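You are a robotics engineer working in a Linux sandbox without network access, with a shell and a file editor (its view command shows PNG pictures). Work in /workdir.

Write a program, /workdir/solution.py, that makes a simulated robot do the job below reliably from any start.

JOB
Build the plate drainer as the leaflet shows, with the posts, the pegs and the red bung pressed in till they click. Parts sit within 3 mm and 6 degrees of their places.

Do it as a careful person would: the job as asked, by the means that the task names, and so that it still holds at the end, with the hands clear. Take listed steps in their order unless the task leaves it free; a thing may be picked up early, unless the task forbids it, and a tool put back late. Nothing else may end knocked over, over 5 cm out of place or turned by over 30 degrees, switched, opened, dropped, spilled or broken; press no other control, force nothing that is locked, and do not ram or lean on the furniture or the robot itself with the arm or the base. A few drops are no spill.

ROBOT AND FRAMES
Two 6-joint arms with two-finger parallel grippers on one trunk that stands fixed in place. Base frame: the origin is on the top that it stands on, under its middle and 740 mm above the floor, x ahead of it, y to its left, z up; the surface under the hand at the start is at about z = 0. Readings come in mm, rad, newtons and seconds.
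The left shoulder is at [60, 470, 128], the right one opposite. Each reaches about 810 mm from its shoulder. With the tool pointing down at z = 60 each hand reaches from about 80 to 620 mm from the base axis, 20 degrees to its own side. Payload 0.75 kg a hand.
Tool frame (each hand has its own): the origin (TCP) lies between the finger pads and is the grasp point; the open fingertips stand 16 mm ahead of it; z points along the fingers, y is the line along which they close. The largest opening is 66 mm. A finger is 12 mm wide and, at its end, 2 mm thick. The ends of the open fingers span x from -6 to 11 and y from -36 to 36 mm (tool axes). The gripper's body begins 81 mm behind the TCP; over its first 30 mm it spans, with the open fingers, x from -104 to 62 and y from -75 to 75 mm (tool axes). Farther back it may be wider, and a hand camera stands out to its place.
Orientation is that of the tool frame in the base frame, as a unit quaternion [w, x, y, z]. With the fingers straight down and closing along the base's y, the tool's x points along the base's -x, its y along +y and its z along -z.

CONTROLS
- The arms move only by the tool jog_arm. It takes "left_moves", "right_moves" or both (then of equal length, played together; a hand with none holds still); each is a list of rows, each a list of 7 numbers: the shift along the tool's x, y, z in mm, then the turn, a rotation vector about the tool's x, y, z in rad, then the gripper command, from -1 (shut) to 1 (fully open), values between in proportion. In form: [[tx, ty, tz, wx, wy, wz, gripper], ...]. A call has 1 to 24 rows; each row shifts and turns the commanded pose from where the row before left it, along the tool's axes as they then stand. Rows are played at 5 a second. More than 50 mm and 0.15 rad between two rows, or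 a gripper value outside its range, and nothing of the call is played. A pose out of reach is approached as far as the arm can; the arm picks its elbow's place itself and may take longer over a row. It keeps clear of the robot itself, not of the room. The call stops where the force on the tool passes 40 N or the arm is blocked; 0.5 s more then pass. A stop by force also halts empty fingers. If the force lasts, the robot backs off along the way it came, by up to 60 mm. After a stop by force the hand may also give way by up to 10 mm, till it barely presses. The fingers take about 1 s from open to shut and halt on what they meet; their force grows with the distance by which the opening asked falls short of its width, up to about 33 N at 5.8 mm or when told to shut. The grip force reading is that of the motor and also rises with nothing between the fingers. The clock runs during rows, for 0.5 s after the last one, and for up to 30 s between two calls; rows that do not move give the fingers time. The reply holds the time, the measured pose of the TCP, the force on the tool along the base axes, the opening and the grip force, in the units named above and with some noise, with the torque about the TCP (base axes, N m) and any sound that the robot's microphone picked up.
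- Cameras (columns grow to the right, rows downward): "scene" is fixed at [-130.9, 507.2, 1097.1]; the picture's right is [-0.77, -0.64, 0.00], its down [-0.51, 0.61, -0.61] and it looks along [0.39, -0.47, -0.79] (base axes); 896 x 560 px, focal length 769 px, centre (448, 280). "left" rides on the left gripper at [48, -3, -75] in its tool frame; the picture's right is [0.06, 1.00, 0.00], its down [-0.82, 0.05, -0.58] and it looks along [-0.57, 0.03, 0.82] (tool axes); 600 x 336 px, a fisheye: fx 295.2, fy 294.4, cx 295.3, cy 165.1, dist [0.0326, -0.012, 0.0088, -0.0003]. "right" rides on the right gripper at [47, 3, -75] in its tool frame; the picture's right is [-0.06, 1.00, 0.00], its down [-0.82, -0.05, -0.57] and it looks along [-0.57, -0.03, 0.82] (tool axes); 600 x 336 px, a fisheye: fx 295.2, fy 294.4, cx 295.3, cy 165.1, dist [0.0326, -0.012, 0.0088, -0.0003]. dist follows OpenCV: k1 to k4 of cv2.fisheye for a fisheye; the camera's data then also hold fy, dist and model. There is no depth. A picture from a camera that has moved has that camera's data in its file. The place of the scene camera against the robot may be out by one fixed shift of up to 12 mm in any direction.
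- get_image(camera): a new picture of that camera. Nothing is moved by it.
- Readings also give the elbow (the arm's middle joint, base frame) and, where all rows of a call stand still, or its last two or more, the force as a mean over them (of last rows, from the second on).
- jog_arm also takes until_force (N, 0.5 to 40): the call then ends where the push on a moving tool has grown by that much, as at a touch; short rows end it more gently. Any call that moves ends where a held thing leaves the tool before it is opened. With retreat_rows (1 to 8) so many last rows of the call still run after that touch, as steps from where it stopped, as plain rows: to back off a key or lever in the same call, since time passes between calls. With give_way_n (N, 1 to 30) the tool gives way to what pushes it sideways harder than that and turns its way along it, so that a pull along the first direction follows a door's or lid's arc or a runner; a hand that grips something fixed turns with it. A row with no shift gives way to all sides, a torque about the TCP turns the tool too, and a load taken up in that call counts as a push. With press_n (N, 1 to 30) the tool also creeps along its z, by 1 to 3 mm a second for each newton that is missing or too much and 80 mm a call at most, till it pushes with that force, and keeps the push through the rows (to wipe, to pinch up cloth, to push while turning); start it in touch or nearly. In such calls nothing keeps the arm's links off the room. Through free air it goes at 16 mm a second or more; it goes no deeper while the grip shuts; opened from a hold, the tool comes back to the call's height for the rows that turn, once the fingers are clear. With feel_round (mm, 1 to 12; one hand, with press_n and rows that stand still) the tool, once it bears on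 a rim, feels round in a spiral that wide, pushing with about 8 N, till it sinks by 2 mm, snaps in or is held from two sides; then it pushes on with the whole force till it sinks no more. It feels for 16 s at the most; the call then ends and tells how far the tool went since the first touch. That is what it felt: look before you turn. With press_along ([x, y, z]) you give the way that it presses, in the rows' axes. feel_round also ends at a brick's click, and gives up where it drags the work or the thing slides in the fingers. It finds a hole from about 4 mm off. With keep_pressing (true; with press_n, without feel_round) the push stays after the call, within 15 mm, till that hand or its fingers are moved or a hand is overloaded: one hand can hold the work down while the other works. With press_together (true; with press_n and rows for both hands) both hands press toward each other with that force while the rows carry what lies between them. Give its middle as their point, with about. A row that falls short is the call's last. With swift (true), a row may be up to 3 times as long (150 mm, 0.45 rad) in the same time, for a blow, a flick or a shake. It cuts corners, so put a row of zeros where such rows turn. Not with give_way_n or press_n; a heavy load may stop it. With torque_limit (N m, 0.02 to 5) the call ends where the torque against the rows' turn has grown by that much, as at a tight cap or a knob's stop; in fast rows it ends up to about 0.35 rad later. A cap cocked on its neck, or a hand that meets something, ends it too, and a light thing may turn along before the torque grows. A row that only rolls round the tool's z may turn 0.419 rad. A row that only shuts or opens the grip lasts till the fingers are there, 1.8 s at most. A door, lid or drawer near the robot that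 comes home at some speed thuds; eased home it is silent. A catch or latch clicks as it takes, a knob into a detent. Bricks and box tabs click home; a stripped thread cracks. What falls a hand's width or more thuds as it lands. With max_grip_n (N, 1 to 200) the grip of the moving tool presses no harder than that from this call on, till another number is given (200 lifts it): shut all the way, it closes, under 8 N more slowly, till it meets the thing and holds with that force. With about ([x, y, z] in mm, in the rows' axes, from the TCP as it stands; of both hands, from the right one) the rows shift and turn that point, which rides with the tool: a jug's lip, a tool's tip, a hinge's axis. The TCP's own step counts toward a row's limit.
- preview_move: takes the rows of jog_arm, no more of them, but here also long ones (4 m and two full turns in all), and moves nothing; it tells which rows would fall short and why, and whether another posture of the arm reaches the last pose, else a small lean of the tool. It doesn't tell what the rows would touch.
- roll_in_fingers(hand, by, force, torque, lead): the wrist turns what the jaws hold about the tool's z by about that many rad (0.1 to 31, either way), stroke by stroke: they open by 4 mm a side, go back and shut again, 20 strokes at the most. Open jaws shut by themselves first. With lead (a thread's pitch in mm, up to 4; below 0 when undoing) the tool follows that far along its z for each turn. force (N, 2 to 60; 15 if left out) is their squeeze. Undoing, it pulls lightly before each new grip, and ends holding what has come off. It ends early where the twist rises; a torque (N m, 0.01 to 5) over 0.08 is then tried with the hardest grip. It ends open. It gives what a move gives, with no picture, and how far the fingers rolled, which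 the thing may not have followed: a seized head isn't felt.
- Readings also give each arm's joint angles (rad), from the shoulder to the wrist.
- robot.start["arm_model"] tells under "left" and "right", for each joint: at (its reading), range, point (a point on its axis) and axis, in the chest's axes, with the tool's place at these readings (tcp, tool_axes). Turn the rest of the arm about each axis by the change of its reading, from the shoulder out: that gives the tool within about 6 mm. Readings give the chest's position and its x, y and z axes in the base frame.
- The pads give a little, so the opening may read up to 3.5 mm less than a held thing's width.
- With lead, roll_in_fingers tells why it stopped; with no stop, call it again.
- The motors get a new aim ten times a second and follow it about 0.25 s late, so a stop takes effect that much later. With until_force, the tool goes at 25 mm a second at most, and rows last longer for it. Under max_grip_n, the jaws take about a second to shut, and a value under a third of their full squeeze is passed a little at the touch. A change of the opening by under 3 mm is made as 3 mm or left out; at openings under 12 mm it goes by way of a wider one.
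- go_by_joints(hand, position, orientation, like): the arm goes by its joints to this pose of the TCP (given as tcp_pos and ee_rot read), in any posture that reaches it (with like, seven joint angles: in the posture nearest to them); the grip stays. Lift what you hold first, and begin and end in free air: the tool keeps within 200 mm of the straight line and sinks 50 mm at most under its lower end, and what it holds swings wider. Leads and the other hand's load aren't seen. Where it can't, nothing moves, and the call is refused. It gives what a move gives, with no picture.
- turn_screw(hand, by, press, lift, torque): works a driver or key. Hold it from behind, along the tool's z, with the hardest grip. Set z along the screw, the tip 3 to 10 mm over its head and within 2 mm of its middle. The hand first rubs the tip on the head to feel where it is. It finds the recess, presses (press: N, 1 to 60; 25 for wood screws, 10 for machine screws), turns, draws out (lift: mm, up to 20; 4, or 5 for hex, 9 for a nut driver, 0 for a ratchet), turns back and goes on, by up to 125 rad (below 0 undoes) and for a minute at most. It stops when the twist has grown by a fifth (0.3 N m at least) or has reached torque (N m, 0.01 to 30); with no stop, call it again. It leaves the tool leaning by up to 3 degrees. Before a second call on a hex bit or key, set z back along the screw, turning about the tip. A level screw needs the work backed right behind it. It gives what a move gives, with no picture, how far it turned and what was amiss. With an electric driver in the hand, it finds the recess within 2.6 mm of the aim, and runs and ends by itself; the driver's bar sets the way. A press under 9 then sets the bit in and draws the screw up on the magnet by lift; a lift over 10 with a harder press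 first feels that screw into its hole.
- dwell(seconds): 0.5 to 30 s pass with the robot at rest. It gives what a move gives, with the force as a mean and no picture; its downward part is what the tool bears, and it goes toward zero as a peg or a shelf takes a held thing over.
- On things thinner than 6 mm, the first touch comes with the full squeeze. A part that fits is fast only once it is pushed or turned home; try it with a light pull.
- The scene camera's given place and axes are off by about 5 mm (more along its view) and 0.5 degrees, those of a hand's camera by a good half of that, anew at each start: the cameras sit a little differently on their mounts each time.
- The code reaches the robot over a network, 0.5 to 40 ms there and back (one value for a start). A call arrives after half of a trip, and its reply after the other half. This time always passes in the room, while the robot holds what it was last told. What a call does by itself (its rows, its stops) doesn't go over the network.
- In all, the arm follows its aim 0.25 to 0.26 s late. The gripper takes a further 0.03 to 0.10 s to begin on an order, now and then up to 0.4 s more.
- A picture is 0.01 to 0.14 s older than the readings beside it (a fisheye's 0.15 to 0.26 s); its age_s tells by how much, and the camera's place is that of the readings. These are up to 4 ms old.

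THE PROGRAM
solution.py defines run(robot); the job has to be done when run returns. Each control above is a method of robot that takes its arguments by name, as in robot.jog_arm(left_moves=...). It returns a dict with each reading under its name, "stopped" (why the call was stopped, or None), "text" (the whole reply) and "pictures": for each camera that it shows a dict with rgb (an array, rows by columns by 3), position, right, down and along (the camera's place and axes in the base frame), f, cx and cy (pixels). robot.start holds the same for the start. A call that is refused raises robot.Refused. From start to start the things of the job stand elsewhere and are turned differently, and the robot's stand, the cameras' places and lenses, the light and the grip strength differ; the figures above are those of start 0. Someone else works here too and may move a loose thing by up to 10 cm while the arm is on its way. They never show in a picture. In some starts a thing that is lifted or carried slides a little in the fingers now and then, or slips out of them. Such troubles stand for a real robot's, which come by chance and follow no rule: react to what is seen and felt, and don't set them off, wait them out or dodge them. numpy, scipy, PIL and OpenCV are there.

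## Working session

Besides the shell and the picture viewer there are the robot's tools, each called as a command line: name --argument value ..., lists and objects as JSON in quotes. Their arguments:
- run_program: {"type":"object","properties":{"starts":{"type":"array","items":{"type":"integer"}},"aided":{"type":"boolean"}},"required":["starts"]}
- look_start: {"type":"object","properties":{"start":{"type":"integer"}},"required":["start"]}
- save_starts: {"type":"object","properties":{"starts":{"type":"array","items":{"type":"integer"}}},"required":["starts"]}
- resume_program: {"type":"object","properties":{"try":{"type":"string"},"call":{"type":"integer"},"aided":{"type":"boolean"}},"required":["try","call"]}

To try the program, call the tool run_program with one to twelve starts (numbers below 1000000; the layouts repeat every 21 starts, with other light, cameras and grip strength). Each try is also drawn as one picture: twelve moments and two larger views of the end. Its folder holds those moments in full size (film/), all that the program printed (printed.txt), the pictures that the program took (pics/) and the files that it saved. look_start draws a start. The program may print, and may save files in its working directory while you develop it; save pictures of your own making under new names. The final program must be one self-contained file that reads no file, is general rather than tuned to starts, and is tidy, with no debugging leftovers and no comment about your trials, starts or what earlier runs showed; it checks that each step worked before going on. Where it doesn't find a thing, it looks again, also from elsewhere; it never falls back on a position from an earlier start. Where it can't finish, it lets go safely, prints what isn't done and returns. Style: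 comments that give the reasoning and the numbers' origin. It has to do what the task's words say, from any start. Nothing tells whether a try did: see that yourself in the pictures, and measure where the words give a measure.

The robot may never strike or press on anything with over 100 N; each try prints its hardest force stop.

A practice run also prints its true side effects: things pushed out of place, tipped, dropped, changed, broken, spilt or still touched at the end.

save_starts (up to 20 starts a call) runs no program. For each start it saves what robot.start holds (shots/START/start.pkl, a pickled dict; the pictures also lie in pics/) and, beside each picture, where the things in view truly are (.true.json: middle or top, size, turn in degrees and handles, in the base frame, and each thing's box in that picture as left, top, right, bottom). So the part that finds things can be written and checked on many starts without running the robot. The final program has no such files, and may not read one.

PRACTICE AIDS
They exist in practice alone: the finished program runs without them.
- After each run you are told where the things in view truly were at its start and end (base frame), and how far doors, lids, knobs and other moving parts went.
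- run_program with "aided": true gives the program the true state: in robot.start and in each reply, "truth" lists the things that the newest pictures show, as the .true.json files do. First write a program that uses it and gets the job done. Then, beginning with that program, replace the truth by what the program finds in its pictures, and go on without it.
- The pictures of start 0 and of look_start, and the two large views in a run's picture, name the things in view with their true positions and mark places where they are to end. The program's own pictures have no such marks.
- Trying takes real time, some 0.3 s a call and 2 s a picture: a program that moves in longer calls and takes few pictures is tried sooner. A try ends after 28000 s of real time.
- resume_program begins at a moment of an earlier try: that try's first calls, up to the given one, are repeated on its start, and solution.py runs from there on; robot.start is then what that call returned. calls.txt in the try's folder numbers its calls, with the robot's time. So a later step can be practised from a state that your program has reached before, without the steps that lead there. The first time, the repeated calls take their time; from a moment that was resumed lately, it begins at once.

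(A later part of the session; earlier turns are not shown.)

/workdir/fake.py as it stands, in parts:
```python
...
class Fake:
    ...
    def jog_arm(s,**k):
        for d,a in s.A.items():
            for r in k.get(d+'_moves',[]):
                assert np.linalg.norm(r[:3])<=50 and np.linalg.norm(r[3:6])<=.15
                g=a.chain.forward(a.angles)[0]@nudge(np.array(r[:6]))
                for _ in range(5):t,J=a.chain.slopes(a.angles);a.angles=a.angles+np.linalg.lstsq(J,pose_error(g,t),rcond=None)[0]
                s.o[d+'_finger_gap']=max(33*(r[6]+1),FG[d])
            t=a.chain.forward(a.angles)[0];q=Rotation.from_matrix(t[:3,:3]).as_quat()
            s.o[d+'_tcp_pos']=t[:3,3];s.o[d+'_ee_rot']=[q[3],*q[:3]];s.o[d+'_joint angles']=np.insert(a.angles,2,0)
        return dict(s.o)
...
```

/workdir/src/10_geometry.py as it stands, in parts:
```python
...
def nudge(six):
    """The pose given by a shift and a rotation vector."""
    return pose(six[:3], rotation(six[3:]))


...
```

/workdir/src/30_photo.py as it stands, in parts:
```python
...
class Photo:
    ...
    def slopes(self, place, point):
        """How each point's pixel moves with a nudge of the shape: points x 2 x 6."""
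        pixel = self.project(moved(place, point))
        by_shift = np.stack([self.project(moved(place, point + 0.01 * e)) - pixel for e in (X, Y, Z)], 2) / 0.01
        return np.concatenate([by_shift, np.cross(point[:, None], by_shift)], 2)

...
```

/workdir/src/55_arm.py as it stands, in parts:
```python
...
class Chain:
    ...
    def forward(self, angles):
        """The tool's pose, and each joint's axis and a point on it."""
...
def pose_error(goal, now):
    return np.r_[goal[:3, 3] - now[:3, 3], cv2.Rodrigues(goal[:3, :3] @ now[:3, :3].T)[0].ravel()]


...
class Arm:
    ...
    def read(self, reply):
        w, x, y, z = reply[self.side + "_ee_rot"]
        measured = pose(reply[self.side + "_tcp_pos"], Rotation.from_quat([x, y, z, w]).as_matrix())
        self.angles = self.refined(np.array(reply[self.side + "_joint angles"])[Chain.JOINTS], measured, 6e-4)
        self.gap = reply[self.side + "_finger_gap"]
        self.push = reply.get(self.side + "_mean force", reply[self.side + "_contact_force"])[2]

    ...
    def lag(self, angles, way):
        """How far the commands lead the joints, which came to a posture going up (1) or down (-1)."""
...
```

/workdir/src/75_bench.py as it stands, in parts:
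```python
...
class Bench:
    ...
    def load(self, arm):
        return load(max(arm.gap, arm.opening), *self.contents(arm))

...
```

```bash
cd /workdir; sed -n '/fit hoop/,+40p' /tmp/f_start0/trace.txt | head -44
```

```text
> fit hoop hoop #56 t=0.0 cpu=8
> watch hoop  #57 t=0.0 cpu=8
< watch [ 0.69  0.61  1.27  0.96  0.98 -1.5 ]
> lower hoop  24 -1.5 #63 t=0.0 cpu=9
    63 [ 2.2  0.1 22.1  2.2  0.3 20.5] F [-0.7 -0.2  0.1] gap 4 lag [ 0  1  4  2 -2 -2] 
    64 [-2.9 -0.9 -7.  -2.9 -1.1 -5.2] F [-0.7 -0.2  0.1] gap 4 lag [ -1 -21   5   2  -2  -2] 
    65 [ 2.4  0.3 17.9  2.4  0.6 16.3] F [-0.7 -0.2  0.1] gap 4 lag [ 1  1  5  2 -2 -2] 
    66 [ -2.9  -0.9 -10.2  -2.9  -1.1  -8.4] F [-0.7 -0.2  0.1] gap 4 lag [ -1 -21   5   2  -3  -2] 
    67 [ 2.4  0.4 15.7  2.4  0.7 14. ] F [-0.7 -0.2  0.1] gap 4 lag [ 1  1  5  2 -2 -2] 
    68 [ -2.8  -1.  -11.8  -2.8  -1.2 -10.1] F [-0.7 -0.2  0.1] gap 4 lag [ -1 -21   5   1  -3  -2] 
    69 [ 2.6  0.5 13.7  2.6  0.8 12. ] F [-0.7 -0.2  0.1] gap 4 lag [ 1  1  5  1 -2 -2] 
    70 [ -3.1  -1.  -16.3  -3.1  -1.2 -14.6] F [-0.7 -0.2  0.1] gap 4 lag [ -1 -21   5   1  -3  -2] 
    71 [2.6 0.6 7.5 2.6 0.8 5.9] F [-0.7 -0.2  0.1] gap 4 lag [ 1  1  5  1 -2 -2] 
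    72 [ -3.4  -1.2 -25.3  -3.3  -1.4 -23.5] F [-0.7 -0.2  0.1] gap 4 lag [ -1 -21   5   1  -3  -2] 
    73 [ 3.   0.7 -4.5  3.   0.9 -6.1] F [-0.7 -0.2  0.1] gap 4 lag [ 1  1  5  1 -2 -2] 
    74 [ -3.5  -1.4 -37.4  -3.5  -1.6 -35.5] F [-0.7 -0.2  0.1] gap 4 lag [ -1 -21   5   1  -3  -2] 
    75 [  3.1   0.7 -12.    3.1   1.  -13.7] F [-0.7 -0.2  0.1] gap 4 lag [ 1  1  5  2 -2 -2] 
< lower 11.163168276498837
> shows_in hoop hoop 4 #76 t=0.0 cpu=9
< shows_in False
> lower hoop  24 -1.5 #84 t=0.0 cpu=9
    84 [ 3.  -0.  21.8  3.   0.1 19.9] F [-0.7 -0.2  0.1] gap 4 lag [1 1 2 1 2 1] 
    85 [-3.2 -0.2 -7.2 -3.2 -0.4 -5.3] F [-0.7 -0.2  0.1] gap 4 lag [ -1 -21   4  -1  -1  -1] 
    86 [ 2.9 -0.1 17.8  2.9  0.1 16. ] F [-0.7 -0.2  0.1] gap 4 lag [ 1  1  5  1 -2 -1] 
    87 [ -3.4  -0.3 -10.1  -3.3  -0.5  -8.3] F [-0.7 -0.2  0.1] gap 4 lag [ -1 -21   5  -1  -2  -1] 
    88 [ 2.9 -0.1 15.6  2.9  0.1 13.8] F [-0.7 -0.2  0.1] gap 4 lag [ 1  1  5  1 -2 -2] 
    89 [ -3.4  -0.3 -11.8  -3.3  -0.5 -10. ] F [-0.7 -0.2  0.1] gap 4 lag [ -1 -21   5  -1  -2  -2] 
    90 [ 3.1  0.1 13.7  3.1  0.3 11.8] F [-0.7 -0.2  0.1] gap 4 lag [ 1  1  5  1 -2 -2] 
    91 [ -3.5  -0.5 -16.3  -3.5  -0.7 -14.4] F [-0.7 -0.2  0.1] gap 4 lag [ -1 -21   5  -1  -3  -1] 
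    92 [3.1 0.1 7.5 3.1 0.3 5.7] F [-0.7 -0.2  0.1] gap 4 lag [ 1  1  5  1 -2 -2] 
    93 [ -3.8  -0.7 -25.3  -3.7  -0.9 -23.4] F [-0.7 -0.2  0.1] gap 4 lag [ -1 -21   5  -1  -3  -2] 
    94 [ 3.3  0.3 -4.5  3.3  0.5 -6.3] F [-0.7 -0.2  0.1] gap 4 lag [ 1  1  5  1 -2 -2] 
    95 [ -4.   -0.9 -37.3  -4.   -1.1 -35.4] F [-0.7 -0.2  0.1] gap 4 lag [ -1 -21   5  -1  -3  -2] 
    96 [  3.4   0.4 -12.    3.4   0.6 -13.8] F [-0.7 -0.2  0.1] gap 4 lag [ 1  1  5  1 -2 -2] 
< lower 11.093263356486574
> shows_in hoop hoop 4 #97 t=0.0 cpu=9
< shows_in False
> watch hoop  #100 t=0.0 cpu=9
< watch [ 1.33  0.55  1.35 -0.96  0.92  1.46]
> lower hoop  24 -1.5 #106 t=0.0 cpu=10
    106 [ 3.   0.  21.8  3.   0.1 19.9] F [-0.7 -0.2  0.1] gap 4 lag [1 1 2 0 2 1] 
> fit hoop hoop #209 t=0.0 cpu=12
> watch hoop  #211 t=0.0 cpu=12
< watch [ 1.4   0.61  1.5  -1.38  0.91  1.92]
```

```bash
cd /workdir; python3 - <<'E'
s=open('fake.py').read()
s=s.replace("""                g=a.chain.forward(a.angles)[0]@nudge(np.array(r[:6]))
                for _ in range(5):t,J=a.chain.slopes(a.angles);a.angles=a.angles+np.linalg.lstsq(J,pose_error(g,t),rcond=None)[0]
""","""                g=a.chain.forward(a.command)[0]@nudge(np.array(r[:6]))
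                for _ in range(4):t,J=a.chain.slopes(a.command);a.command=a.command+np.linalg.lstsq(J,pose_error(g,t),rcond=None)[0]
                a.angles=np.clip(a.angles,a.command-a.lag(a.command,np.ones(6)),a.command-a.lag(a.command,-np.ones(6)))
""")
open('fake.py','w').write(s)
E
(time python3 fake.py 0) 2>&1 | tail -20; grep -v "^    " /tmp/f_start0/trace.txt | grep "^> \(install\|pick\|set_down\)\|^!" | head -80
```

```text
== 0
real time 102 from 14:44:25

real	1m42.953s
user	1m42.408s
sys	0m0.218s
> install bung #3 t=0.0 cpu=1
> pick left bung grasp[2]  #3 t=0.0 cpu=1
> install hoop #27 t=0.0 cpu=4
> pick right hoop grasp[0]  #27 t=0.0 cpu=6
> install hoop #60 t=0.0 cpu=8
> pick right hoop grasp[0]  #60 t=0.0 cpu=9
> install hoop #93 t=0.0 cpu=12
> pick right hoop grasp[11]  #93 t=0.0 cpu=13
> install hoop #126 t=0.0 cpu=16
> pick right hoop grasp[2]  #126 t=0.0 cpu=17
> install hoop #160 t=0.0 cpu=19
> pick right hoop grasp[4]  #160 t=0.0 cpu=20
> install hoop #193 t=0.0 cpu=23
> pick right hoop grasp[6]  #193 t=0.0 cpu=24
> install peg #226 t=0.0 cpu=27
> pick right peg grasp[0]  #226 t=0.0 cpu=30
> install peg #252 t=0.0 cpu=33
> pick right peg grasp[0]  #252 t=0.0 cpu=35
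> install caddy #278 t=0.0 cpu=38
> pick right caddy grasp[0]  #278 t=0.0 cpu=40
> install divider #309 t=0.0 cpu=44
> pick left divider grasp[5]  #309 t=0.0 cpu=45
> pick right divider grasp[2]  #320 t=0.0 cpu=46
> install post #364 t=0.0 cpu=49
> pick right post grasp[1]  #364 t=0.0 cpu=52
> install post #391 t=0.0 cpu=55
> pick right post grasp[0]  #391 t=0.0 cpu=60
> install post #417 t=0.0 cpu=63
> pick right post grasp[0]  #417 t=0.0 cpu=66
> install post #443 t=0.0 cpu=68
> pick right post grasp[0]  #443 t=0.0 cpu=70
> install long rail #469 t=0.0 cpu=72
> pick right long rail grasp[0]  #469 t=0.0 cpu=75
> install long rail #501 t=0.0 cpu=77
> pick right long rail grasp[0]  #501 t=0.0 cpu=81
> install short rail #533 t=0.0 cpu=84
> pick left short rail grasp[21]  #533 t=0.0 cpu=85
> install short rail #564 t=0.0 cpu=88
> pick left short rail grasp[0]  #564 t=0.0 cpu=93
> set_down short rail  #574 t=0.0 cpu=95
> pick right short rail grasp[0]  #584 t=0.0 cpu=99
```

```bash
cd /workdir; cp solution.py /tmp/sol_fake.py; (python3 fake.py quick 1 2 3 4 5 6 7 8 9 10 > /tmp/f1.txt 2>&1 &) ; (python3 fake.py quick 11 12 13 14 15 16 17 18 19 > /tmp/f2.txt 2>&1 &) ; sleep 2
```

```text
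(no output)
```

run_program --starts '[63,64,65,66,67,68,69,70]'

```text
start 63: the program did not end by itself; ended at 28 s after 22 calls; force stops 0; side effects: none; picture: runs/013_start63/film.png
truly, at the start (base frame, mm): drainer base middle [411.0, -191.0, 16.0], turned -86.0 degrees; plate hoop middle [358.0, 159.0, 52.0], turned -92.0 degrees; plate hoop middle [357.0, 129.0, 52.0], turned -92.0 degrees; plate hoop middle [356.0, 100.0, 52.0], turned -92.0 degrees; plate hoop middle [355.0, 70.0, 52.0], turned -92.0 degrees; plate hoop middle [354.0, 40.0, 52.0], turned -92.0 degrees; plate hoop middle [353.0, 10.0, 52.0], turned -92.0 degrees; spoon caddy middle [456.0, -456.0, 43.0], turned -56.0 degrees; caddy divider middle [360.0, 189.0, 81.0], turned -2.0 degrees; long rail middle [153.0, -71.0, 5.0], turned 76.0 degrees; short rail middle [383.0, 251.0, 5.0], turned -6.0 degrees; long rail middle [226.0, -340.0, 5.0], turned -90.0 degrees; short rail middle [476.0, 90.0, 5.0], turned -91.0 degrees; drain bung middle [625.0, 109.0, 13.0], turned -159.0 degrees; corner post middle [279.0, -411.0, 60.0], turned -65.0 degrees; corner post middle [298.0, -452.0, 60.0], turned -65.0 degrees
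truly, at the end (base frame, mm): drainer base middle [411.0, -191.0, 16.0], turned -86.0 degrees; plate hoop middle [358.0, 159.0, 52.0], turned -92.0 degrees; plate hoop middle [357.0, 129.0, 52.0], turned -92.0 degrees; plate hoop middle [356.0, 100.0, 52.0], turned -92.0 degrees; plate hoop middle [355.0, 70.0, 52.0], turned -92.0 degrees; plate hoop middle [354.0, 40.0, 52.0], turned -92.0 degrees; plate hoop middle [353.0, 10.0, 52.0], turned -92.0 degrees; spoon caddy middle [456.0, -456.0, 43.0], turned -56.0 degrees; caddy divider middle [360.0, 189.0, 81.0], turned -2.0 degrees; long rail middle [153.0, -71.0, 5.0], turned 76.0 degrees; short rail middle [383.0, 251.0, 5.0], turned -6.0 degrees; long rail middle [226.0, -340.0, 5.0], turned -90.0 degrees; short rail middle [476.0, 90.0, 5.0], turned -91.0 degrees; drain bung middle [625.0, 109.0, 13.0], turned -159.0 degrees; corner post middle [279.0, -411.0, 60.0], turned -65.0 degrees; corner post middle [298.0, -452.0, 60.0], turned -65.0 degrees

start 64: the simulator could not run this start; take another

start 65: the program ran to its end; ended at 261 s after 100 calls; force stops 0; side effects: none; picture: runs/013_start65/film.png
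truly, at the start (base frame, mm): drainer base middle [410.0, -184.0, 16.0], turned -90.0 degrees; plate hoop middle [342.0, 186.0, 52.0], turned -84.0 degrees; plate hoop middle [345.0, 156.0, 52.0], turned -84.0 degrees; plate hoop middle [348.0, 126.0, 52.0], turned -84.0 degrees; plate hoop middle [351.0, 96.0, 52.0], turned -84.0 degrees; plate hoop middle [354.0, 66.0, 52.0], turned -84.0 degrees; plate hoop middle [357.0, 36.0, 52.0], turned -84.0 degrees; spoon caddy middle [457.0, -514.0, 43.0], turned 180.0 degrees; caddy divider middle [339.0, 216.0, 81.0], turned 6.0 degrees; long rail middle [228.0, 126.0, 5.0], turned 98.0 degrees; short rail middle [440.0, 156.0, 5.0], turned -89.0 degrees; long rail middle [208.0, -228.0, 5.0], turned 79.0 degrees; short rail middle [495.0, 173.0, 5.0], turned -85.0 degrees; drain bung middle [117.0, -61.0, 13.0], turned -78.0 degrees; corner post middle [260.0, -424.0, 60.0], turned -95.0 degrees; corner post middle [256.0, -469.0, 60.0], turned -95.0 degrees
truly, at the end (base frame, mm): drainer base middle [410.0, -184.0, 16.0], turned -90.0 degrees; plate hoop middle [342.0, 186.0, 52.0], turned -84.0 degrees; plate hoop middle [345.0, 156.0, 52.0], turned -84.0 degrees; plate hoop middle [348.0, 126.0, 52.0], turned -84.0 degrees; plate hoop middle [351.0, 96.0, 52.0], turned -84.0 degrees; plate hoop middle [354.0, 66.0, 52.0], turned -84.0 degrees; plate hoop middle [357.0, 36.0, 52.0], turned -84.0 degrees; spoon caddy middle [457.0, -514.0, 43.0], turned 180.0 degrees; caddy divider middle [339.0, 216.0, 81.0], turned 6.0 degrees; long rail middle [228.0, 126.0, 5.0], turned 98.0 degrees; short rail middle [440.0, 156.0, 5.0], turned -89.0 degrees; long rail middle [208.0, -228.0, 5.0], turned 79.0 degrees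; short rail middle [495.0, 173.0, 5.0], turned -85.0 degrees; drain bung middle [117.0, -61.0, 13.0], turned -78.0 degrees; corner post middle [260.0, -424.0, 60.0], turned -95.0 degrees; corner post middle [256.0, -469.0, 60.0], turned -95.0 degrees
Fitting a bung: the bung is not where it was seen.
Fitting a bung: the bung is not where it was seen.
Fitting a bung: the bung is not where it was seen.
Fitting a bung: the bung is not where it was seen.
Fitting a bung: the bung is not where it was seen.
Fitting a bung: the bung is not where it was seen.
Not done: the bung is not where it was seen.
real time 1447 from 14:47:32

start 66: the program ran to its end; ended at 2178 s after 1149 calls; force stops 0; side effects: none; picture: runs/013_start66/film.png
truly, at the start (base frame, mm): drainer base middle [397.0, -180.0, 16.0], turned -81.0 degrees; plate hoop middle [344.0, 192.0, 52.0], turned -97.0 degrees; plate hoop middle [340.0, 162.0, 52.0], turned -97.0 degrees; plate hoop middle [337.0, 133.0, 52.0], turned -97.0 degrees; plate hoop middle [333.0, 103.0, 52.0], turned -97.0 degrees; plate hoop middle [329.0, 73.0, 52.0], turned -97.0 degrees; plate hoop middle [326.0, 43.0, 52.0], turned -97.0 degrees; spoon caddy middle [468.0, -448.0, 43.0], turned -99.0 degrees; caddy divider middle [348.0, 222.0, 81.0], turned -7.0 degrees; long rail middle [230.0, -6.0, 5.0], turned -95.0 degrees; short rail middle [127.0, 226.0, 5.0], turned -143.0 degrees; long rail middle [107.0, -179.0, 5.0], turned 73.0 degrees; short rail middle [588.0, 134.0, 5.0], turned -175.0 degrees; drain bung middle [166.0, 5.0, 13.0], turned -39.0 degrees; corner post middle [334.0, -396.0, 60.0], turned -110.0 degrees; corner post middle [319.0, -439.0, 60.0], turned -110.0 degrees
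truly, at the end (base frame, mm): drainer base middle [396.0, -182.0, 16.0], turned -81.0 degrees; plate hoop middle [401.0, -215.0, 56.0], turned -81.0 degrees; plate hoop middle [397.0, -190.0, 56.0], turned -81.0 degrees; plate hoop middle [393.0, -164.0, 56.0], turned -81.0 degrees; plate hoop middle [389.0, -138.0, 56.0], turned -81.0 degrees; plate hoop middle [385.0, -112.0, 56.0], turned -81.0 degrees; plate hoop middle [381.0, -87.0, 56.0], turned -81.0 degrees; spoon caddy middle [379.0, -275.0, 51.0], turned -81.0 degrees; caddy divider middle [379.0, -274.0, 61.0], turned -81.0 degrees; long rail middle [277.0, -15.0, 29.0], turned -120.0 degrees; short rail middle [127.0, 226.0, 5.0], turned -143.0 degrees; long rail middle [480.0, -168.0, 103.0], turned -81.0 degrees; short rail middle [588.0, 134.0, 5.0], turned -175.0 degrees; drain bung middle [376.0, -55.0, 22.0], turned -174.0 degrees; corner post middle [500.0, -301.0, 66.0], turned -36.0 degrees; corner post middle [334.0, -327.0, 66.0], turned 9.0 degrees
Fitting a bung: the bung is not where it was seen.
Fitting a caddy: the caddy does not sit right.
Fitting a long rail: the right arm stopped in row 5 (right hand): the held thing left the tool; the commanded pose is now the measured one.
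Fitting a long rail: the long rail is not where it was seen.
Fitting a long rail: the long rail can't be found.
Fitting a long rail: the long rail can't be found.
Fitting a long rail: the long rail is not where it was seen.
Fitting a long rail: the long rail can't be found.
Fitting a long rail: the long rail can't be found.
Not done: the long rail can't be found.
real time 4348 from 14:48:07

start 67: the program ran to its end; ended at 1557 s after 831 calls; force stops 0; side effects: none; picture: runs/013_start67/film.png
truly, at the start (base frame, mm): drainer base middle [409.0, -158.0, 16.0], turned -93.0 degrees; plate hoop middle [289.0, 186.0, 52.0], turned -82.0 degrees; plate hoop middle [293.0, 156.0, 52.0], turned -82.0 degrees; plate hoop middle [297.0, 126.0, 52.0], turned -82.0 degrees; plate hoop middle [301.0, 97.0, 52.0], turned -82.0 degrees; plate hoop middle [305.0, 67.0, 52.0], turned -82.0 degrees; plate hoop middle [309.0, 37.0, 52.0], turned -82.0 degrees; spoon caddy middle [429.0, -413.0, 43.0], turned -14.0 degrees; caddy divider middle [285.0, 216.0, 81.0], turned 8.0 degrees; long rail middle [161.0, -245.0, 5.0], turned -103.0 degrees; short rail middle [446.0, 134.0, 5.0], turned -91.0 degrees; long rail middle [366.0, -535.0, 5.0], turned -2.0 degrees; short rail middle [631.0, 123.0, 5.0], turned 28.0 degrees; drain bung middle [162.0, 39.0, 13.0], turned 54.0 degrees; corner post middle [281.0, -358.0, 60.0], turned -91.0 degrees; corner post middle [280.0, -403.0, 60.0], turned -91.0 degrees
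truly, at the end (base frame, mm): drainer base middle [410.0, -157.0, 16.0], turned -94.0 degrees; plate hoop middle [407.0, -191.0, 56.0], turned -94.0 degrees; plate hoop middle [409.0, -165.0, 56.0], turned -94.0 degrees; plate hoop middle [411.0, -139.0, 56.0], turned -94.0 degrees; plate hoop middle [412.0, -113.0, 56.0], turned -94.0 degrees; plate hoop middle [414.0, -87.0, 56.0], turned -94.0 degrees; plate hoop middle [416.0, -61.0, 56.0], turned -94.0 degrees; spoon caddy middle [372.0, -245.0, 51.0], turned 86.0 degrees; caddy divider middle [373.0, -245.0, 61.0], turned -94.0 degrees; long rail middle [493.0, -163.0, 103.0], turned 86.0 degrees; short rail middle [418.0, -23.0, 113.0], turned -4.0 degrees; long rail middle [325.0, -151.0, 103.0], turned -94.0 degrees; short rail middle [400.0, -290.0, 113.0], turned 176.0 degrees; drain bung middle [418.0, -29.0, 22.0], turned -77.0 degrees; corner post middle [484.0, -296.0, 66.0], turned -48.0 degrees; corner post middle [335.0, -17.0, 66.0], turned 41.0 degrees
Fitting a short rail: the left arm stopped in row 6 (left hand): the held thing left the tool; the commanded pose is now the measured one.
real time 3647 from 14:47:32

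start 68: the program did not end by itself; ended at 28 s after 22 calls; force stops 0; side effects: none; picture: runs/013_start68/film.png
truly, at the start (base frame, mm): drainer base middle [372.0, -152.0, 16.0], turned -94.0 degrees; plate hoop middle [331.0, 218.0, 52.0], turned -93.0 degrees; plate hoop middle [330.0, 188.0, 52.0], turned -93.0 degrees; plate hoop middle [329.0, 158.0, 52.0], turned -93.0 degrees; plate hoop middle [327.0, 128.0, 52.0], turned -93.0 degrees; plate hoop middle [326.0, 98.0, 52.0], turned -93.0 degrees; plate hoop middle [324.0, 68.0, 52.0], turned -93.0 degrees; spoon caddy middle [425.0, -416.0, 43.0], turned -160.0 degrees; caddy divider middle [333.0, 248.0, 81.0], turned -3.0 degrees; long rail middle [226.0, -10.0, 5.0], turned -90.0 degrees; short rail middle [441.0, 225.0, 5.0], turned 86.0 degrees; long rail middle [72.0, -224.0, 5.0], turned -143.0 degrees; short rail middle [525.0, 148.0, 5.0], turned -83.0 degrees; drain bung middle [103.0, -38.0, 13.0], turned -173.0 degrees; corner post middle [264.0, -413.0, 60.0], turned -118.0 degrees; corner post middle [243.0, -453.0, 60.0], turned -118.0 degrees
truly, at the end (base frame, mm): drainer base middle [372.0, -152.0, 16.0], turned -94.0 degrees; plate hoop middle [331.0, 218.0, 52.0], turned -93.0 degrees; plate hoop middle [330.0, 188.0, 52.0], turned -93.0 degrees; plate hoop middle [329.0, 158.0, 52.0], turned -93.0 degrees; plate hoop middle [327.0, 128.0, 52.0], turned -93.0 degrees; plate hoop middle [326.0, 98.0, 52.0], turned -93.0 degrees; plate hoop middle [324.0, 68.0, 52.0], turned -93.0 degrees; spoon caddy middle [425.0, -416.0, 43.0], turned -160.0 degrees; caddy divider middle [333.0, 248.0, 81.0], turned -3.0 degrees; long rail middle [226.0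, -10.0, 5.0], turned -90.0 degrees; short rail middle [441.0, 225.0, 5.0], turned 86.0 degrees; long rail middle [72.0, -224.0, 5.0], turned -143.0 degrees; short rail middle [525.0, 148.0, 5.0], turned -83.0 degrees; drain bung middle [103.0, -38.0, 13.0], turned -173.0 degrees; corner post middle [264.0, -413.0, 60.0], turned -118.0 degrees; corner post middle [243.0, -453.0, 60.0], turned -118.0 degrees

start 69: the program ran to its end; ended at 1815 s after 1086 calls; force stops 0; side effects: none; picture: runs/013_start69/film.png
truly, at the start (base frame, mm): drainer base middle [399.0, -177.0, 16.0], turned -88.0 degrees; plate hoop middle [344.0, 174.0, 52.0], turned -66.0 degrees; plate hoop middle [356.0, 146.0, 52.0], turned -66.0 degrees; plate hoop middle [368.0, 119.0, 52.0], turned -66.0 degrees; plate hoop middle [380.0, 91.0, 52.0], turned -66.0 degrees; plate hoop middle [392.0, 64.0, 52.0], turned -66.0 degrees; plate hoop middle [405.0, 36.0, 52.0], turned -66.0 degrees; spoon caddy middle [567.0, -481.0, 43.0], turned 74.0 degrees; caddy divider middle [332.0, 201.0, 81.0], turned 24.0 degrees; long rail middle [233.0, -36.0, 5.0], turned -87.0 degrees; short rail middle [98.0, 222.0, 5.0], turned -19.0 degrees; long rail middle [130.0, -221.0, 5.0], turned 103.0 degrees; short rail middle [608.0, 153.0, 5.0], turned 118.0 degrees; drain bung middle [156.0, 37.0, 13.0], turned 52.0 degrees; corner post middle [213.0, -304.0, 60.0], turned -91.0 degrees; corner post middle [212.0, -349.0, 60.0], turned -91.0 degrees
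truly, at the end (base frame, mm): drainer base middle [398.0, -178.0, 16.0], turned -88.0 degrees; plate hoop middle [398.0, -212.0, 56.0], turned -88.0 degrees; plate hoop middle [398.0, -184.0, 56.0], turned 92.0 degrees; plate hoop middle [397.0, -160.0, 56.0], turned -89.0 degrees; plate hoop middle [396.0, -134.0, 56.0], turned -89.0 degrees; plate hoop middle [395.0, -108.0, 56.0], turned -89.0 degrees; plate hoop middle [394.0, -80.0, 56.0], turned -88.0 degrees; spoon caddy middle [369.0, -269.0, 51.0], turned 92.0 degrees; caddy divider middle [370.0, -269.0, 61.0], turned -88.0 degrees; long rail middle [313.0, -181.0, 103.0], turned -88.0 degrees; short rail middle [401.0, -311.0, 113.0], turned -178.0 degrees; long rail middle [481.0, -176.0, 103.0], turned -88.0 degrees; short rail middle [393.0, -43.0, 113.0], turned -178.0 degrees; drain bung middle [393.0, -50.0, 22.0], turned 141.0 degrees; corner post middle [318.0, -314.0, 66.0], turned 135.0 degrees; corner post middle [486.0, -309.0, 66.0], turned -88.0 degrees
Fitting a hoop: the hoop does not go in.
Fitting a divider: the divider does not go in.
real time 4270 from 14:47:32

start 70: the program ran to its end; ended at 1509 s after 849 calls; force stops 0; side effects: none; picture: runs/013_start70/film.png
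truly, at the start (base frame, mm): drainer base middle [410.0, -186.0, 16.0], turned -87.0 degrees; plate hoop middle [321.0, 191.0, 52.0], turned -93.0 degrees; plate hoop middle [320.0, 161.0, 52.0], turned -93.0 degrees; plate hoop middle [318.0, 131.0, 52.0], turned -93.0 degrees; plate hoop middle [316.0, 101.0, 52.0], turned -93.0 degrees; plate hoop middle [315.0, 71.0, 52.0], turned -93.0 degrees; plate hoop middle [313.0, 41.0, 52.0], turned -93.0 degrees; spoon caddy middle [501.0, -505.0, 43.0], turned -174.0 degrees; caddy divider middle [323.0, 221.0, 81.0], turned -3.0 degrees; long rail middle [160.0, 106.0, 5.0], turned 88.0 degrees; short rail middle [425.0, 143.0, 5.0], turned 86.0 degrees; long rail middle [121.0, -232.0, 5.0], turned 89.0 degrees; short rail middle [501.0, 153.0, 5.0], turned -74.0 degrees; drain bung middle [235.0, -39.0, 13.0], turned 2.0 degrees; corner post middle [343.0, -414.0, 60.0], turned -93.0 degrees; corner post middle [341.0, -459.0, 60.0], turned -93.0 degrees
truly, at the end (base frame, mm): drainer base middle [410.0, -187.0, 16.0], turned -87.0 degrees; plate hoop middle [412.0, -221.0, 56.0], turned -87.0 degrees; plate hoop middle [411.0, -195.0, 56.0], turned -87.0 degrees; plate hoop middle [409.0, -169.0, 56.0], turned -87.0 degrees; plate hoop middle [407.0, -143.0, 56.0], turned -87.0 degrees; plate hoop middle [406.0, -117.0, 56.0], turned -87.0 degrees; plate hoop middle [405.0, -91.0, 56.0], turned -87.0 degrees; spoon caddy middle [384.0, -277.0, 51.0], turned 93.0 degrees; caddy divider middle [385.0, -277.0, 61.0], turned -87.0 degrees; long rail middle [494.0, -181.0, 103.0], turned 93.0 degrees; short rail middle [402.0, -53.0, 113.0], turned 3.0 degrees; long rail middle [326.0, -191.0, 103.0], turned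 -87.0 degrees; short rail middle [417.0, -320.0, 113.0], turned -177.0 degrees; drain bung middle [402.0, -59.0, 22.0], turned 139.0 degrees; corner post middle [334.0, -325.0, 66.0], turned 61.0 degrees; corner post middle [486.0, -48.0, 66.0], turned -145.0 degrees
Fitting a caddy: the caddy does not sit right.
real time 3520 from 14:48:09
```

```bash
cd /workdir; cat /tmp/f1.txt /tmp/f2.txt | grep -v "^real" | uniq -c| head -60; dmesg 2>/dev/null | tail -3; cat runs/013_start63/printed.txt | tail -5; grep "^> install\|^> calib" runs/013_start70/trace.txt; du -sh runs; df -h /workdir | tail -1
```

```text
      1 == 1
      6 Fitting a bung: the bung can't be fitted as it is held.
      1 Not done: the bung can't be fitted as it is held.
      1 == 2
      1 == 3
      1 == 4
      1 == 5
      1 == 6
      1 == 7
      1 == 8
      1 == 9
      1 == 10
      6 Fitting a short rail: the short rail is out of reach.
      1 Not done: the short rail is out of reach.
      1 == 11
      1 == 12
      1 == 13
      1 == 14
      1 == 15
      1 == 16
      1 == 17
      1 == 18
      1 == 19
> calibrate base #23 t=28.2 cpu=158
> install bung #61 t=109.5 cpu=165
> install hoop #92 t=177.4 cpu=174
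> install hoop #129 t=248.4 cpu=186
> install hoop #167 t=315.3 cpu=198
> install hoop #204 t=377.3 cpu=207
> install hoop #241 t=443.6 cpu=217
> install hoop #274 t=505.1 cpu=226
> install peg #309 t=567.0 cpu=236
> install peg #341 t=641.9 cpu=248
> install caddy #374 t=709.9 cpu=259
> install divider #447 t=831.6 cpu=280
> install post #556 t=972.7 cpu=297
> install post #592 t=1043.2 cpu=308
> install post #622 t=1106.8 cpu=322
> install post #654 t=1164.4 cpu=331
> install long rail #686 t=1222.1 cpu=339
> install long rail #719 t=1279.9 cpu=351
> install short rail #757 t=1345.5 cpu=365
> install short rail #791 t=1401.8 cpu=373
1.6G	runs
/dev/vda        252G  3.3G   78G   5% /
```

View /workdir/runs/013_start70/film.png

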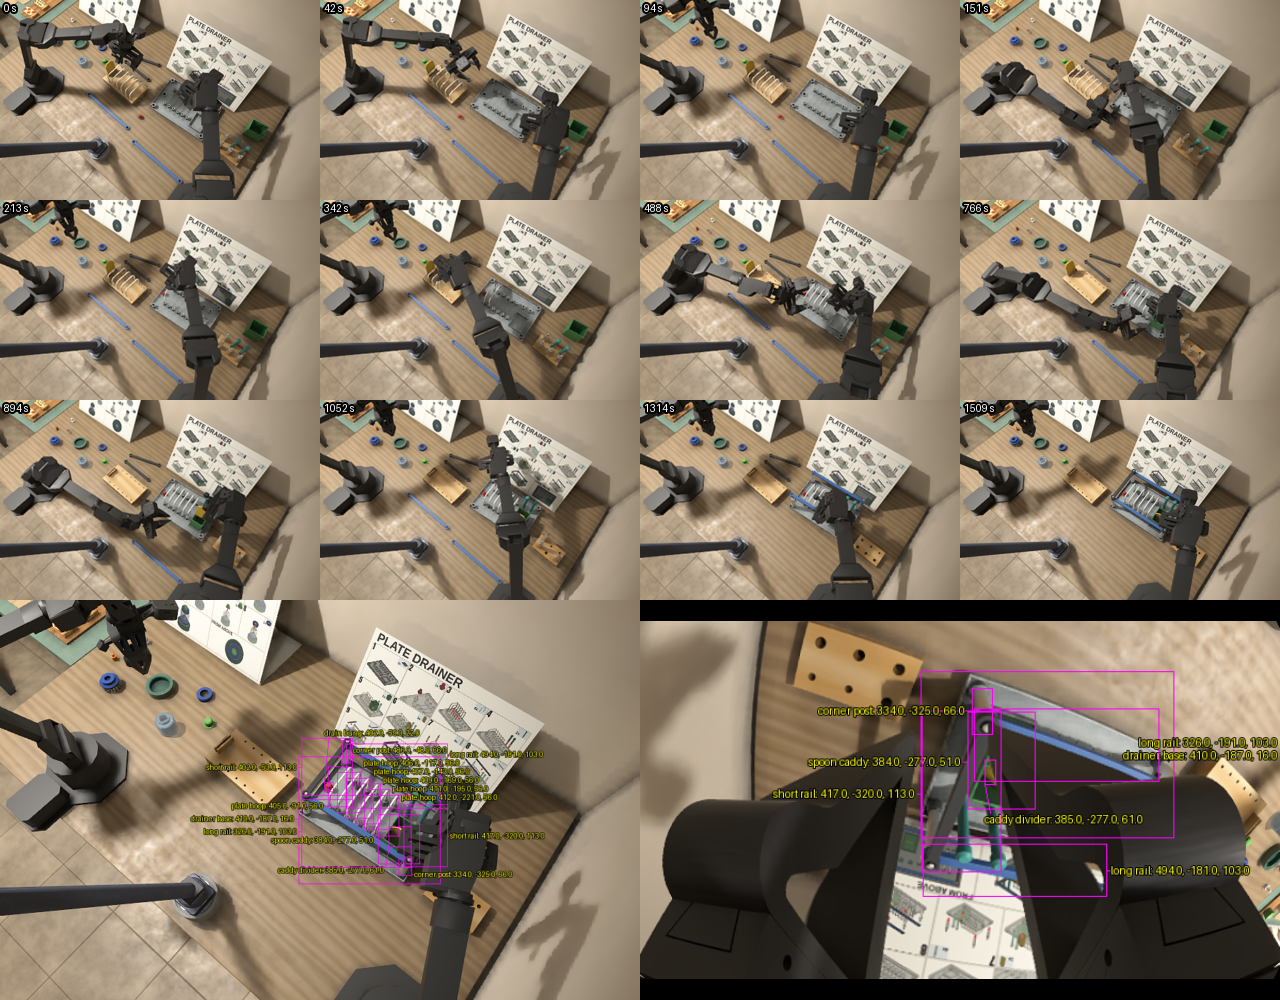

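```bash
cd /workdir; python3 ov.py w=600 c=240,60,360,160 runs/013_start65 64 d=0 64 d=1 c=240,20,360,120 68; for r in 66 67 69 70; do echo == $r; grep -n "^!\|^> install" runs/013_start$r/trace.txt | grep -B1 "!" | grep -v "^--" | cut -c1-130 | head -30; done
```

```text
== 66
174:> install bung #87 t=185.6 cpu=187
179:!  reach_for the bung is not where it was seen
180:!  pick the bung is not where it was seen
983:> install long rail #767 t=1395.4 cpu=398
990:!  fit the right arm stopped in row 5 (right hand): the held thing left the tool; the commanded pose is now the measured one
1054:> install long rail #833 t=1516.9 cpu=425
1059:!  reach_for the long rail is not where it was seen
1060:!  pick the long rail is not where it was seen
1127:!  hunt the long rail can't be found
1186:!  hunt the long rail can't be found
1207:!  reach_for the long rail is not where it was seen
1208:!  pick the long rail is not where it was seen
1279:!  hunt the long rail can't be found
1346:!  hunt the long rail can't be found
1348:!  install the long rail can't be found
== 67
974:> install short rail #751 t=1401.0 cpu=389
980:!  pick the left arm stopped in row 6 (left hand): the held thing left the tool; the commanded pose is now the measured one
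== 69
193:> install hoop #88 t=171.9 cpu=175
357:!  fit the hoop does not go in
762:> install divider #563 t=965.8 cpu=294
991:!  fit the divider does not go in
== 70
```

View /workdir/v/a.png

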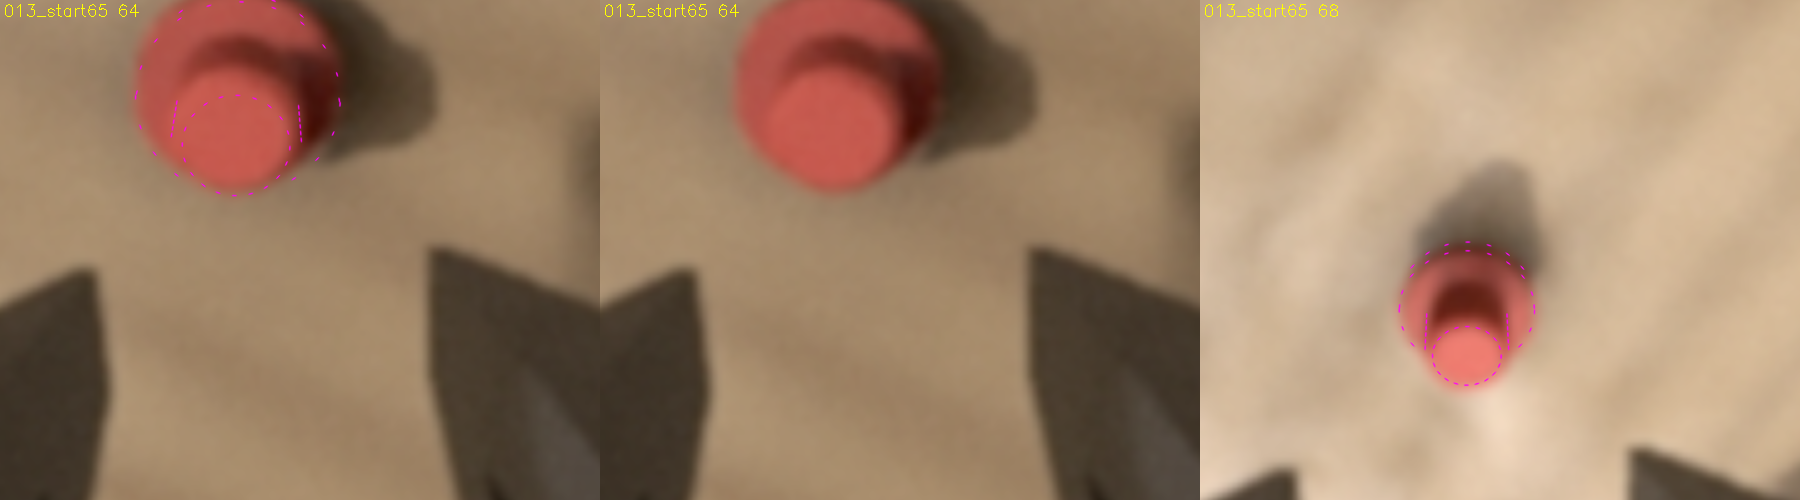

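```bash
cd /workdir; sed -n '983,1060p' runs/013_start66/trace.txt | cut -c1-170 | awk 'NR<16 || NR>60'; sed -n '974,995p' runs/013_start67/trace.txt | cut -c1-170; cat > lg.py <<'E'
"""lg.py RUN a b : the calls a..b"""
import pickle,sys,numpy as np
np.set_printoptions(suppress=True,linewidth=200,precision=1)
log=pickle.load(open(sys.argv[1]+'/log.pkl','rb'))
for i in range(int(sys.argv[2]),int(sys.argv[3])+1):
    n,k,o=log[i]
    if n!='jog_arm':print(i,n,k);continue
    s='left' if 'left_moves' in k else 'right';m=np.array(k[s+'_moves'])
    print(i,s[0],len(m),'rows',f't={o["clock"]}',np.array(o[s+'_tcp_pos']),'F',np.array(o[s+'_contact_force']),'gap',o[s+'_finger_gap'],'grip',o[s+'_grasp_force'],' | '.join(l for l in o['text'].split('\n') if not l.startswith(('left','right','clock','chest')))[:150])
E
python3 lg.py runs/013_start66 772 783; python3 lg.py runs/013_start67 756 764
```

```text
> install long rail #767 t=1395.4 cpu=398
> pick right long rail grasp[0]  #767 t=1395.4 cpu=401
> reach_for right long rail grasp[0]  #768 t=1403.4 cpu=401
   [770] r long rail n=120 s=0.74 [-0.9 -0.3  0.1] [-0.   0.  -0.1] 
< reach_for [-0.18  0.02 -0.   -0.    0.   -0.  ]
> fit long rail long rail #778 t=1419.8 cpu=404
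    778 right stopped in row 5 (right hand): the held thing left the tool; the commanded pose is now the measured one
!  fit the right arm stopped in row 5 (right hand): the held thing left the tool; the commanded pose is now the measured one
> recover #779 t=1424.5 cpu=405
> hunt long rail #782 t=1429.3 cpu=405
> find long rail  #784 t=1431.1 cpu=405
< find True
> confirm long rail  #784 t=1431.1 cpu=407
   [785] r long rail n=50 s=0.18 [-0.  -1.7  0. ] [-0.1 -0.  -0.1] REJECTED
   [787] r long rail n=211 s=0.11 [ 2.  -1.5  0.3] [-0.1 -0.1 -0.2] REJECTED
   [828] r base n=227 s=0.60 [ 0.1 -0.4 -0.1] [0. 0. 0.] 
   [827] l long rail n=90 s=0.68 [-0.1  0.1 -0.3] [ 0.2 -0.1  0.1] 
   [828] r long rail n=93 s=0.76 [-0.1 -0.4  0.3] [-0.   0.   0.1] 
< shows_in True
< fit False
> inspect long rail long rail #831 t=1516.9 cpu=424
   [831] l base n=8 s=0.61 [-0.3  0.1 -0. ] [-0.  0.  0.] REJECTED
   [832] r base n=300 s=0.67 [-0.1  0.1 -0.1] [ 0.  0. -0.] 
   [831] l long rail n=115 s=0.67 [-0.   0.6  0.3] [1.3 0.2 0.5] 
   [832] r long rail n=103 s=0.74 [ 0.   0.3 -0.2] [-0.1 -0.3 -0.3] 
< inspect (np.float64(0.7257313701089494), np.float64(0.4337678843083643), np.float64(0.008098761728551517))
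> install long rail #833 t=1516.9 cpu=425
> pick right long rail grasp[4]  #833 t=1516.9 cpu=428
> reach_for right long rail grasp[4]  #834 t=1525.6 cpu=428
   [836] r long rail n=35 s=0.06 [-0. -1.  0.] [-0. -0. -0.] REJECTED
   [836] r long rail n=26 s=0.38 [  0.  -12.8   0. ] [-0.  -0.   2.5] REJECTED
!  reach_for the long rail is not where it was seen
!  pick the long rail is not where it was seen
> install short rail #751 t=1401.0 cpu=389
> pick left short rail grasp[37]  #751 t=1401.0 cpu=391
> reach_for left short rail grasp[37]  #752 t=1412.5 cpu=391
   [755] l short rail n=122 s=0.75 [-0.5  0.9 -0.1] [ 0.   0.  -0.2] 
< reach_for [-0.84 -1.11 -1.19 -0.   -0.    0.01]
    763 left stopped in row 6 (left hand): the held thing left the tool; the commanded pose is now the measured one
!  pick the left arm stopped in row 6 (left hand): the held thing left the tool; the commanded pose is now the measured one
> recover #764 t=1433.8 cpu=393
> hunt short rail #767 t=1438.8 cpu=393
> find short rail  #769 t=1440.6 cpu=393
< find True
> confirm short rail  #769 t=1440.6 cpu=395
   [770] l short rail n=198 s=0.74 [-0.3  0.1 -0.1] [ 0.  -0.   0.1] 
< confirm True
> pick left short rail grasp[38]  #771 t=1444.9 cpu=398
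> reach_for left short rail grasp[38]  #771 t=1444.9 cpu=398
   [773] l short rail n=130 s=0.65 [0.4 0.  0.1] [ 0.  -0.   0.1] 
< reach_for [ 0.52 -0.99  0.28  0.    0.    0.  ]
> set_down short rail  #782 t=1468.5 cpu=402
   [784] l short rail n=114 s=0.22 [-0.5  0.4  0.2] [ 0.2  1.4 -0.5] REJECTED
> lower short rail  0 -2 #786 t=1482.4 cpu=404
    786 [0.3 1.  9.6 0.3 1.  9.3] F [-3.3 11.1  1.1] gap 12.0 lag [-1  5  5  3 -3 -2] 
772 r 2 rows t=1413.3 [233.1  -0.7  23.6] F [0.8 2.  3.1] gap 24.6 grip 0.1 
773 r 2 rows t=1414.5 [231.9  -0.8  18.8] F [ 0.  -1.6  2.3] gap 24.6 grip 0.0 
774 r 2 rows t=1415.7 [232.2   0.4  17.1] F [-0.1  1.   3.1] gap 24.6 grip 0.0 
775 r 2 rows t=1416.8 [232.    0.2  15.5] F [-0.2  1.4  3.6] gap 24.6 grip 0.1 
776 r 2 rows t=1418.2 [231.6   0.1  15. ] F [-1.  -1.7  5.6] gap 11.7 grip 33.1 
777 r 4 rows t=1419.8 [231.8  -1.   43.9] F [ 0.6  1.7 -5.7] gap 11.7 grip 33.3 
778 r 24 rows t=1424.5 [292.9 -15.9 139.6] F [2.4 5.6 2.7] gap 0.0 grip 25.9 stopped in row 5 (right hand): the held thing left the tool; the commanded pose is now the measured one
779 r 2 rows t=1426.0 [292.9 -16.  139.4] F [2.  6.2 2.5] gap 0.0 grip 24.8 
780 r 2 rows t=1427.5 [292.7 -16.  139.3] F [ 0.3  0.6 -0.3] gap 23.9 grip 0.0 
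781 r 5 rows t=1429.3 [288.5 -25.9 199.8] F [ 0.9  1.3 -4.6] gap 23.9 grip 0.1 
782 r 5 rows t=1431.1 [199.5 -42.2 226.2] F [ 1.8 11.8  2.4] gap 23.9 grip 0.0 
783 get_image {'camera': 'right'}
756 l 4 rows t=1424.4 [615.9 126.3  32.5] F [-10.6   6.3   1.9] gap 19.8 grip 0.0 
757 l 2 rows t=1425.6 [620.  123.1  26.1] F [-12.    7.8   0.4] gap 19.8 grip 0.1 
758 l 2 rows t=1426.7 [622.5 122.5  21.4] F [-12.2   9.    0.3] gap 19.8 grip 0.2 
759 l 2 rows t=1427.9 [624.1 121.8  20.1] F [-13.3   9.3   1.1] gap 19.8 grip 0.0 
760 l 2 rows t=1429.1 [624.3 121.8  20.1] F [-12.6   7.7   2.6] gap 19.8 grip 0.0 
761 l 2 rows t=1430.2 [625.1 121.6  20.2] F [-9.   7.3  3.1] gap 19.8 grip 0.0 
762 l 2 rows t=1431.6 [625.7 121.1  21.2] F [-5.4  3.4  4.8] gap 13.0 grip 33.3 
763 l 6 rows t=1433.8 [625.5 123.5  51.4] F [-4.3  1.9 -0.8] gap 0.0 grip 26.3 stopped in row 6 (left hand): the held thing left the tool; the commanded pose is now the measured one
764 l 2 rows t=1435.0 [625.5 123.5  51.5] F [-4.3  2.4  0.1] gap 0.0 grip 26.0 
```

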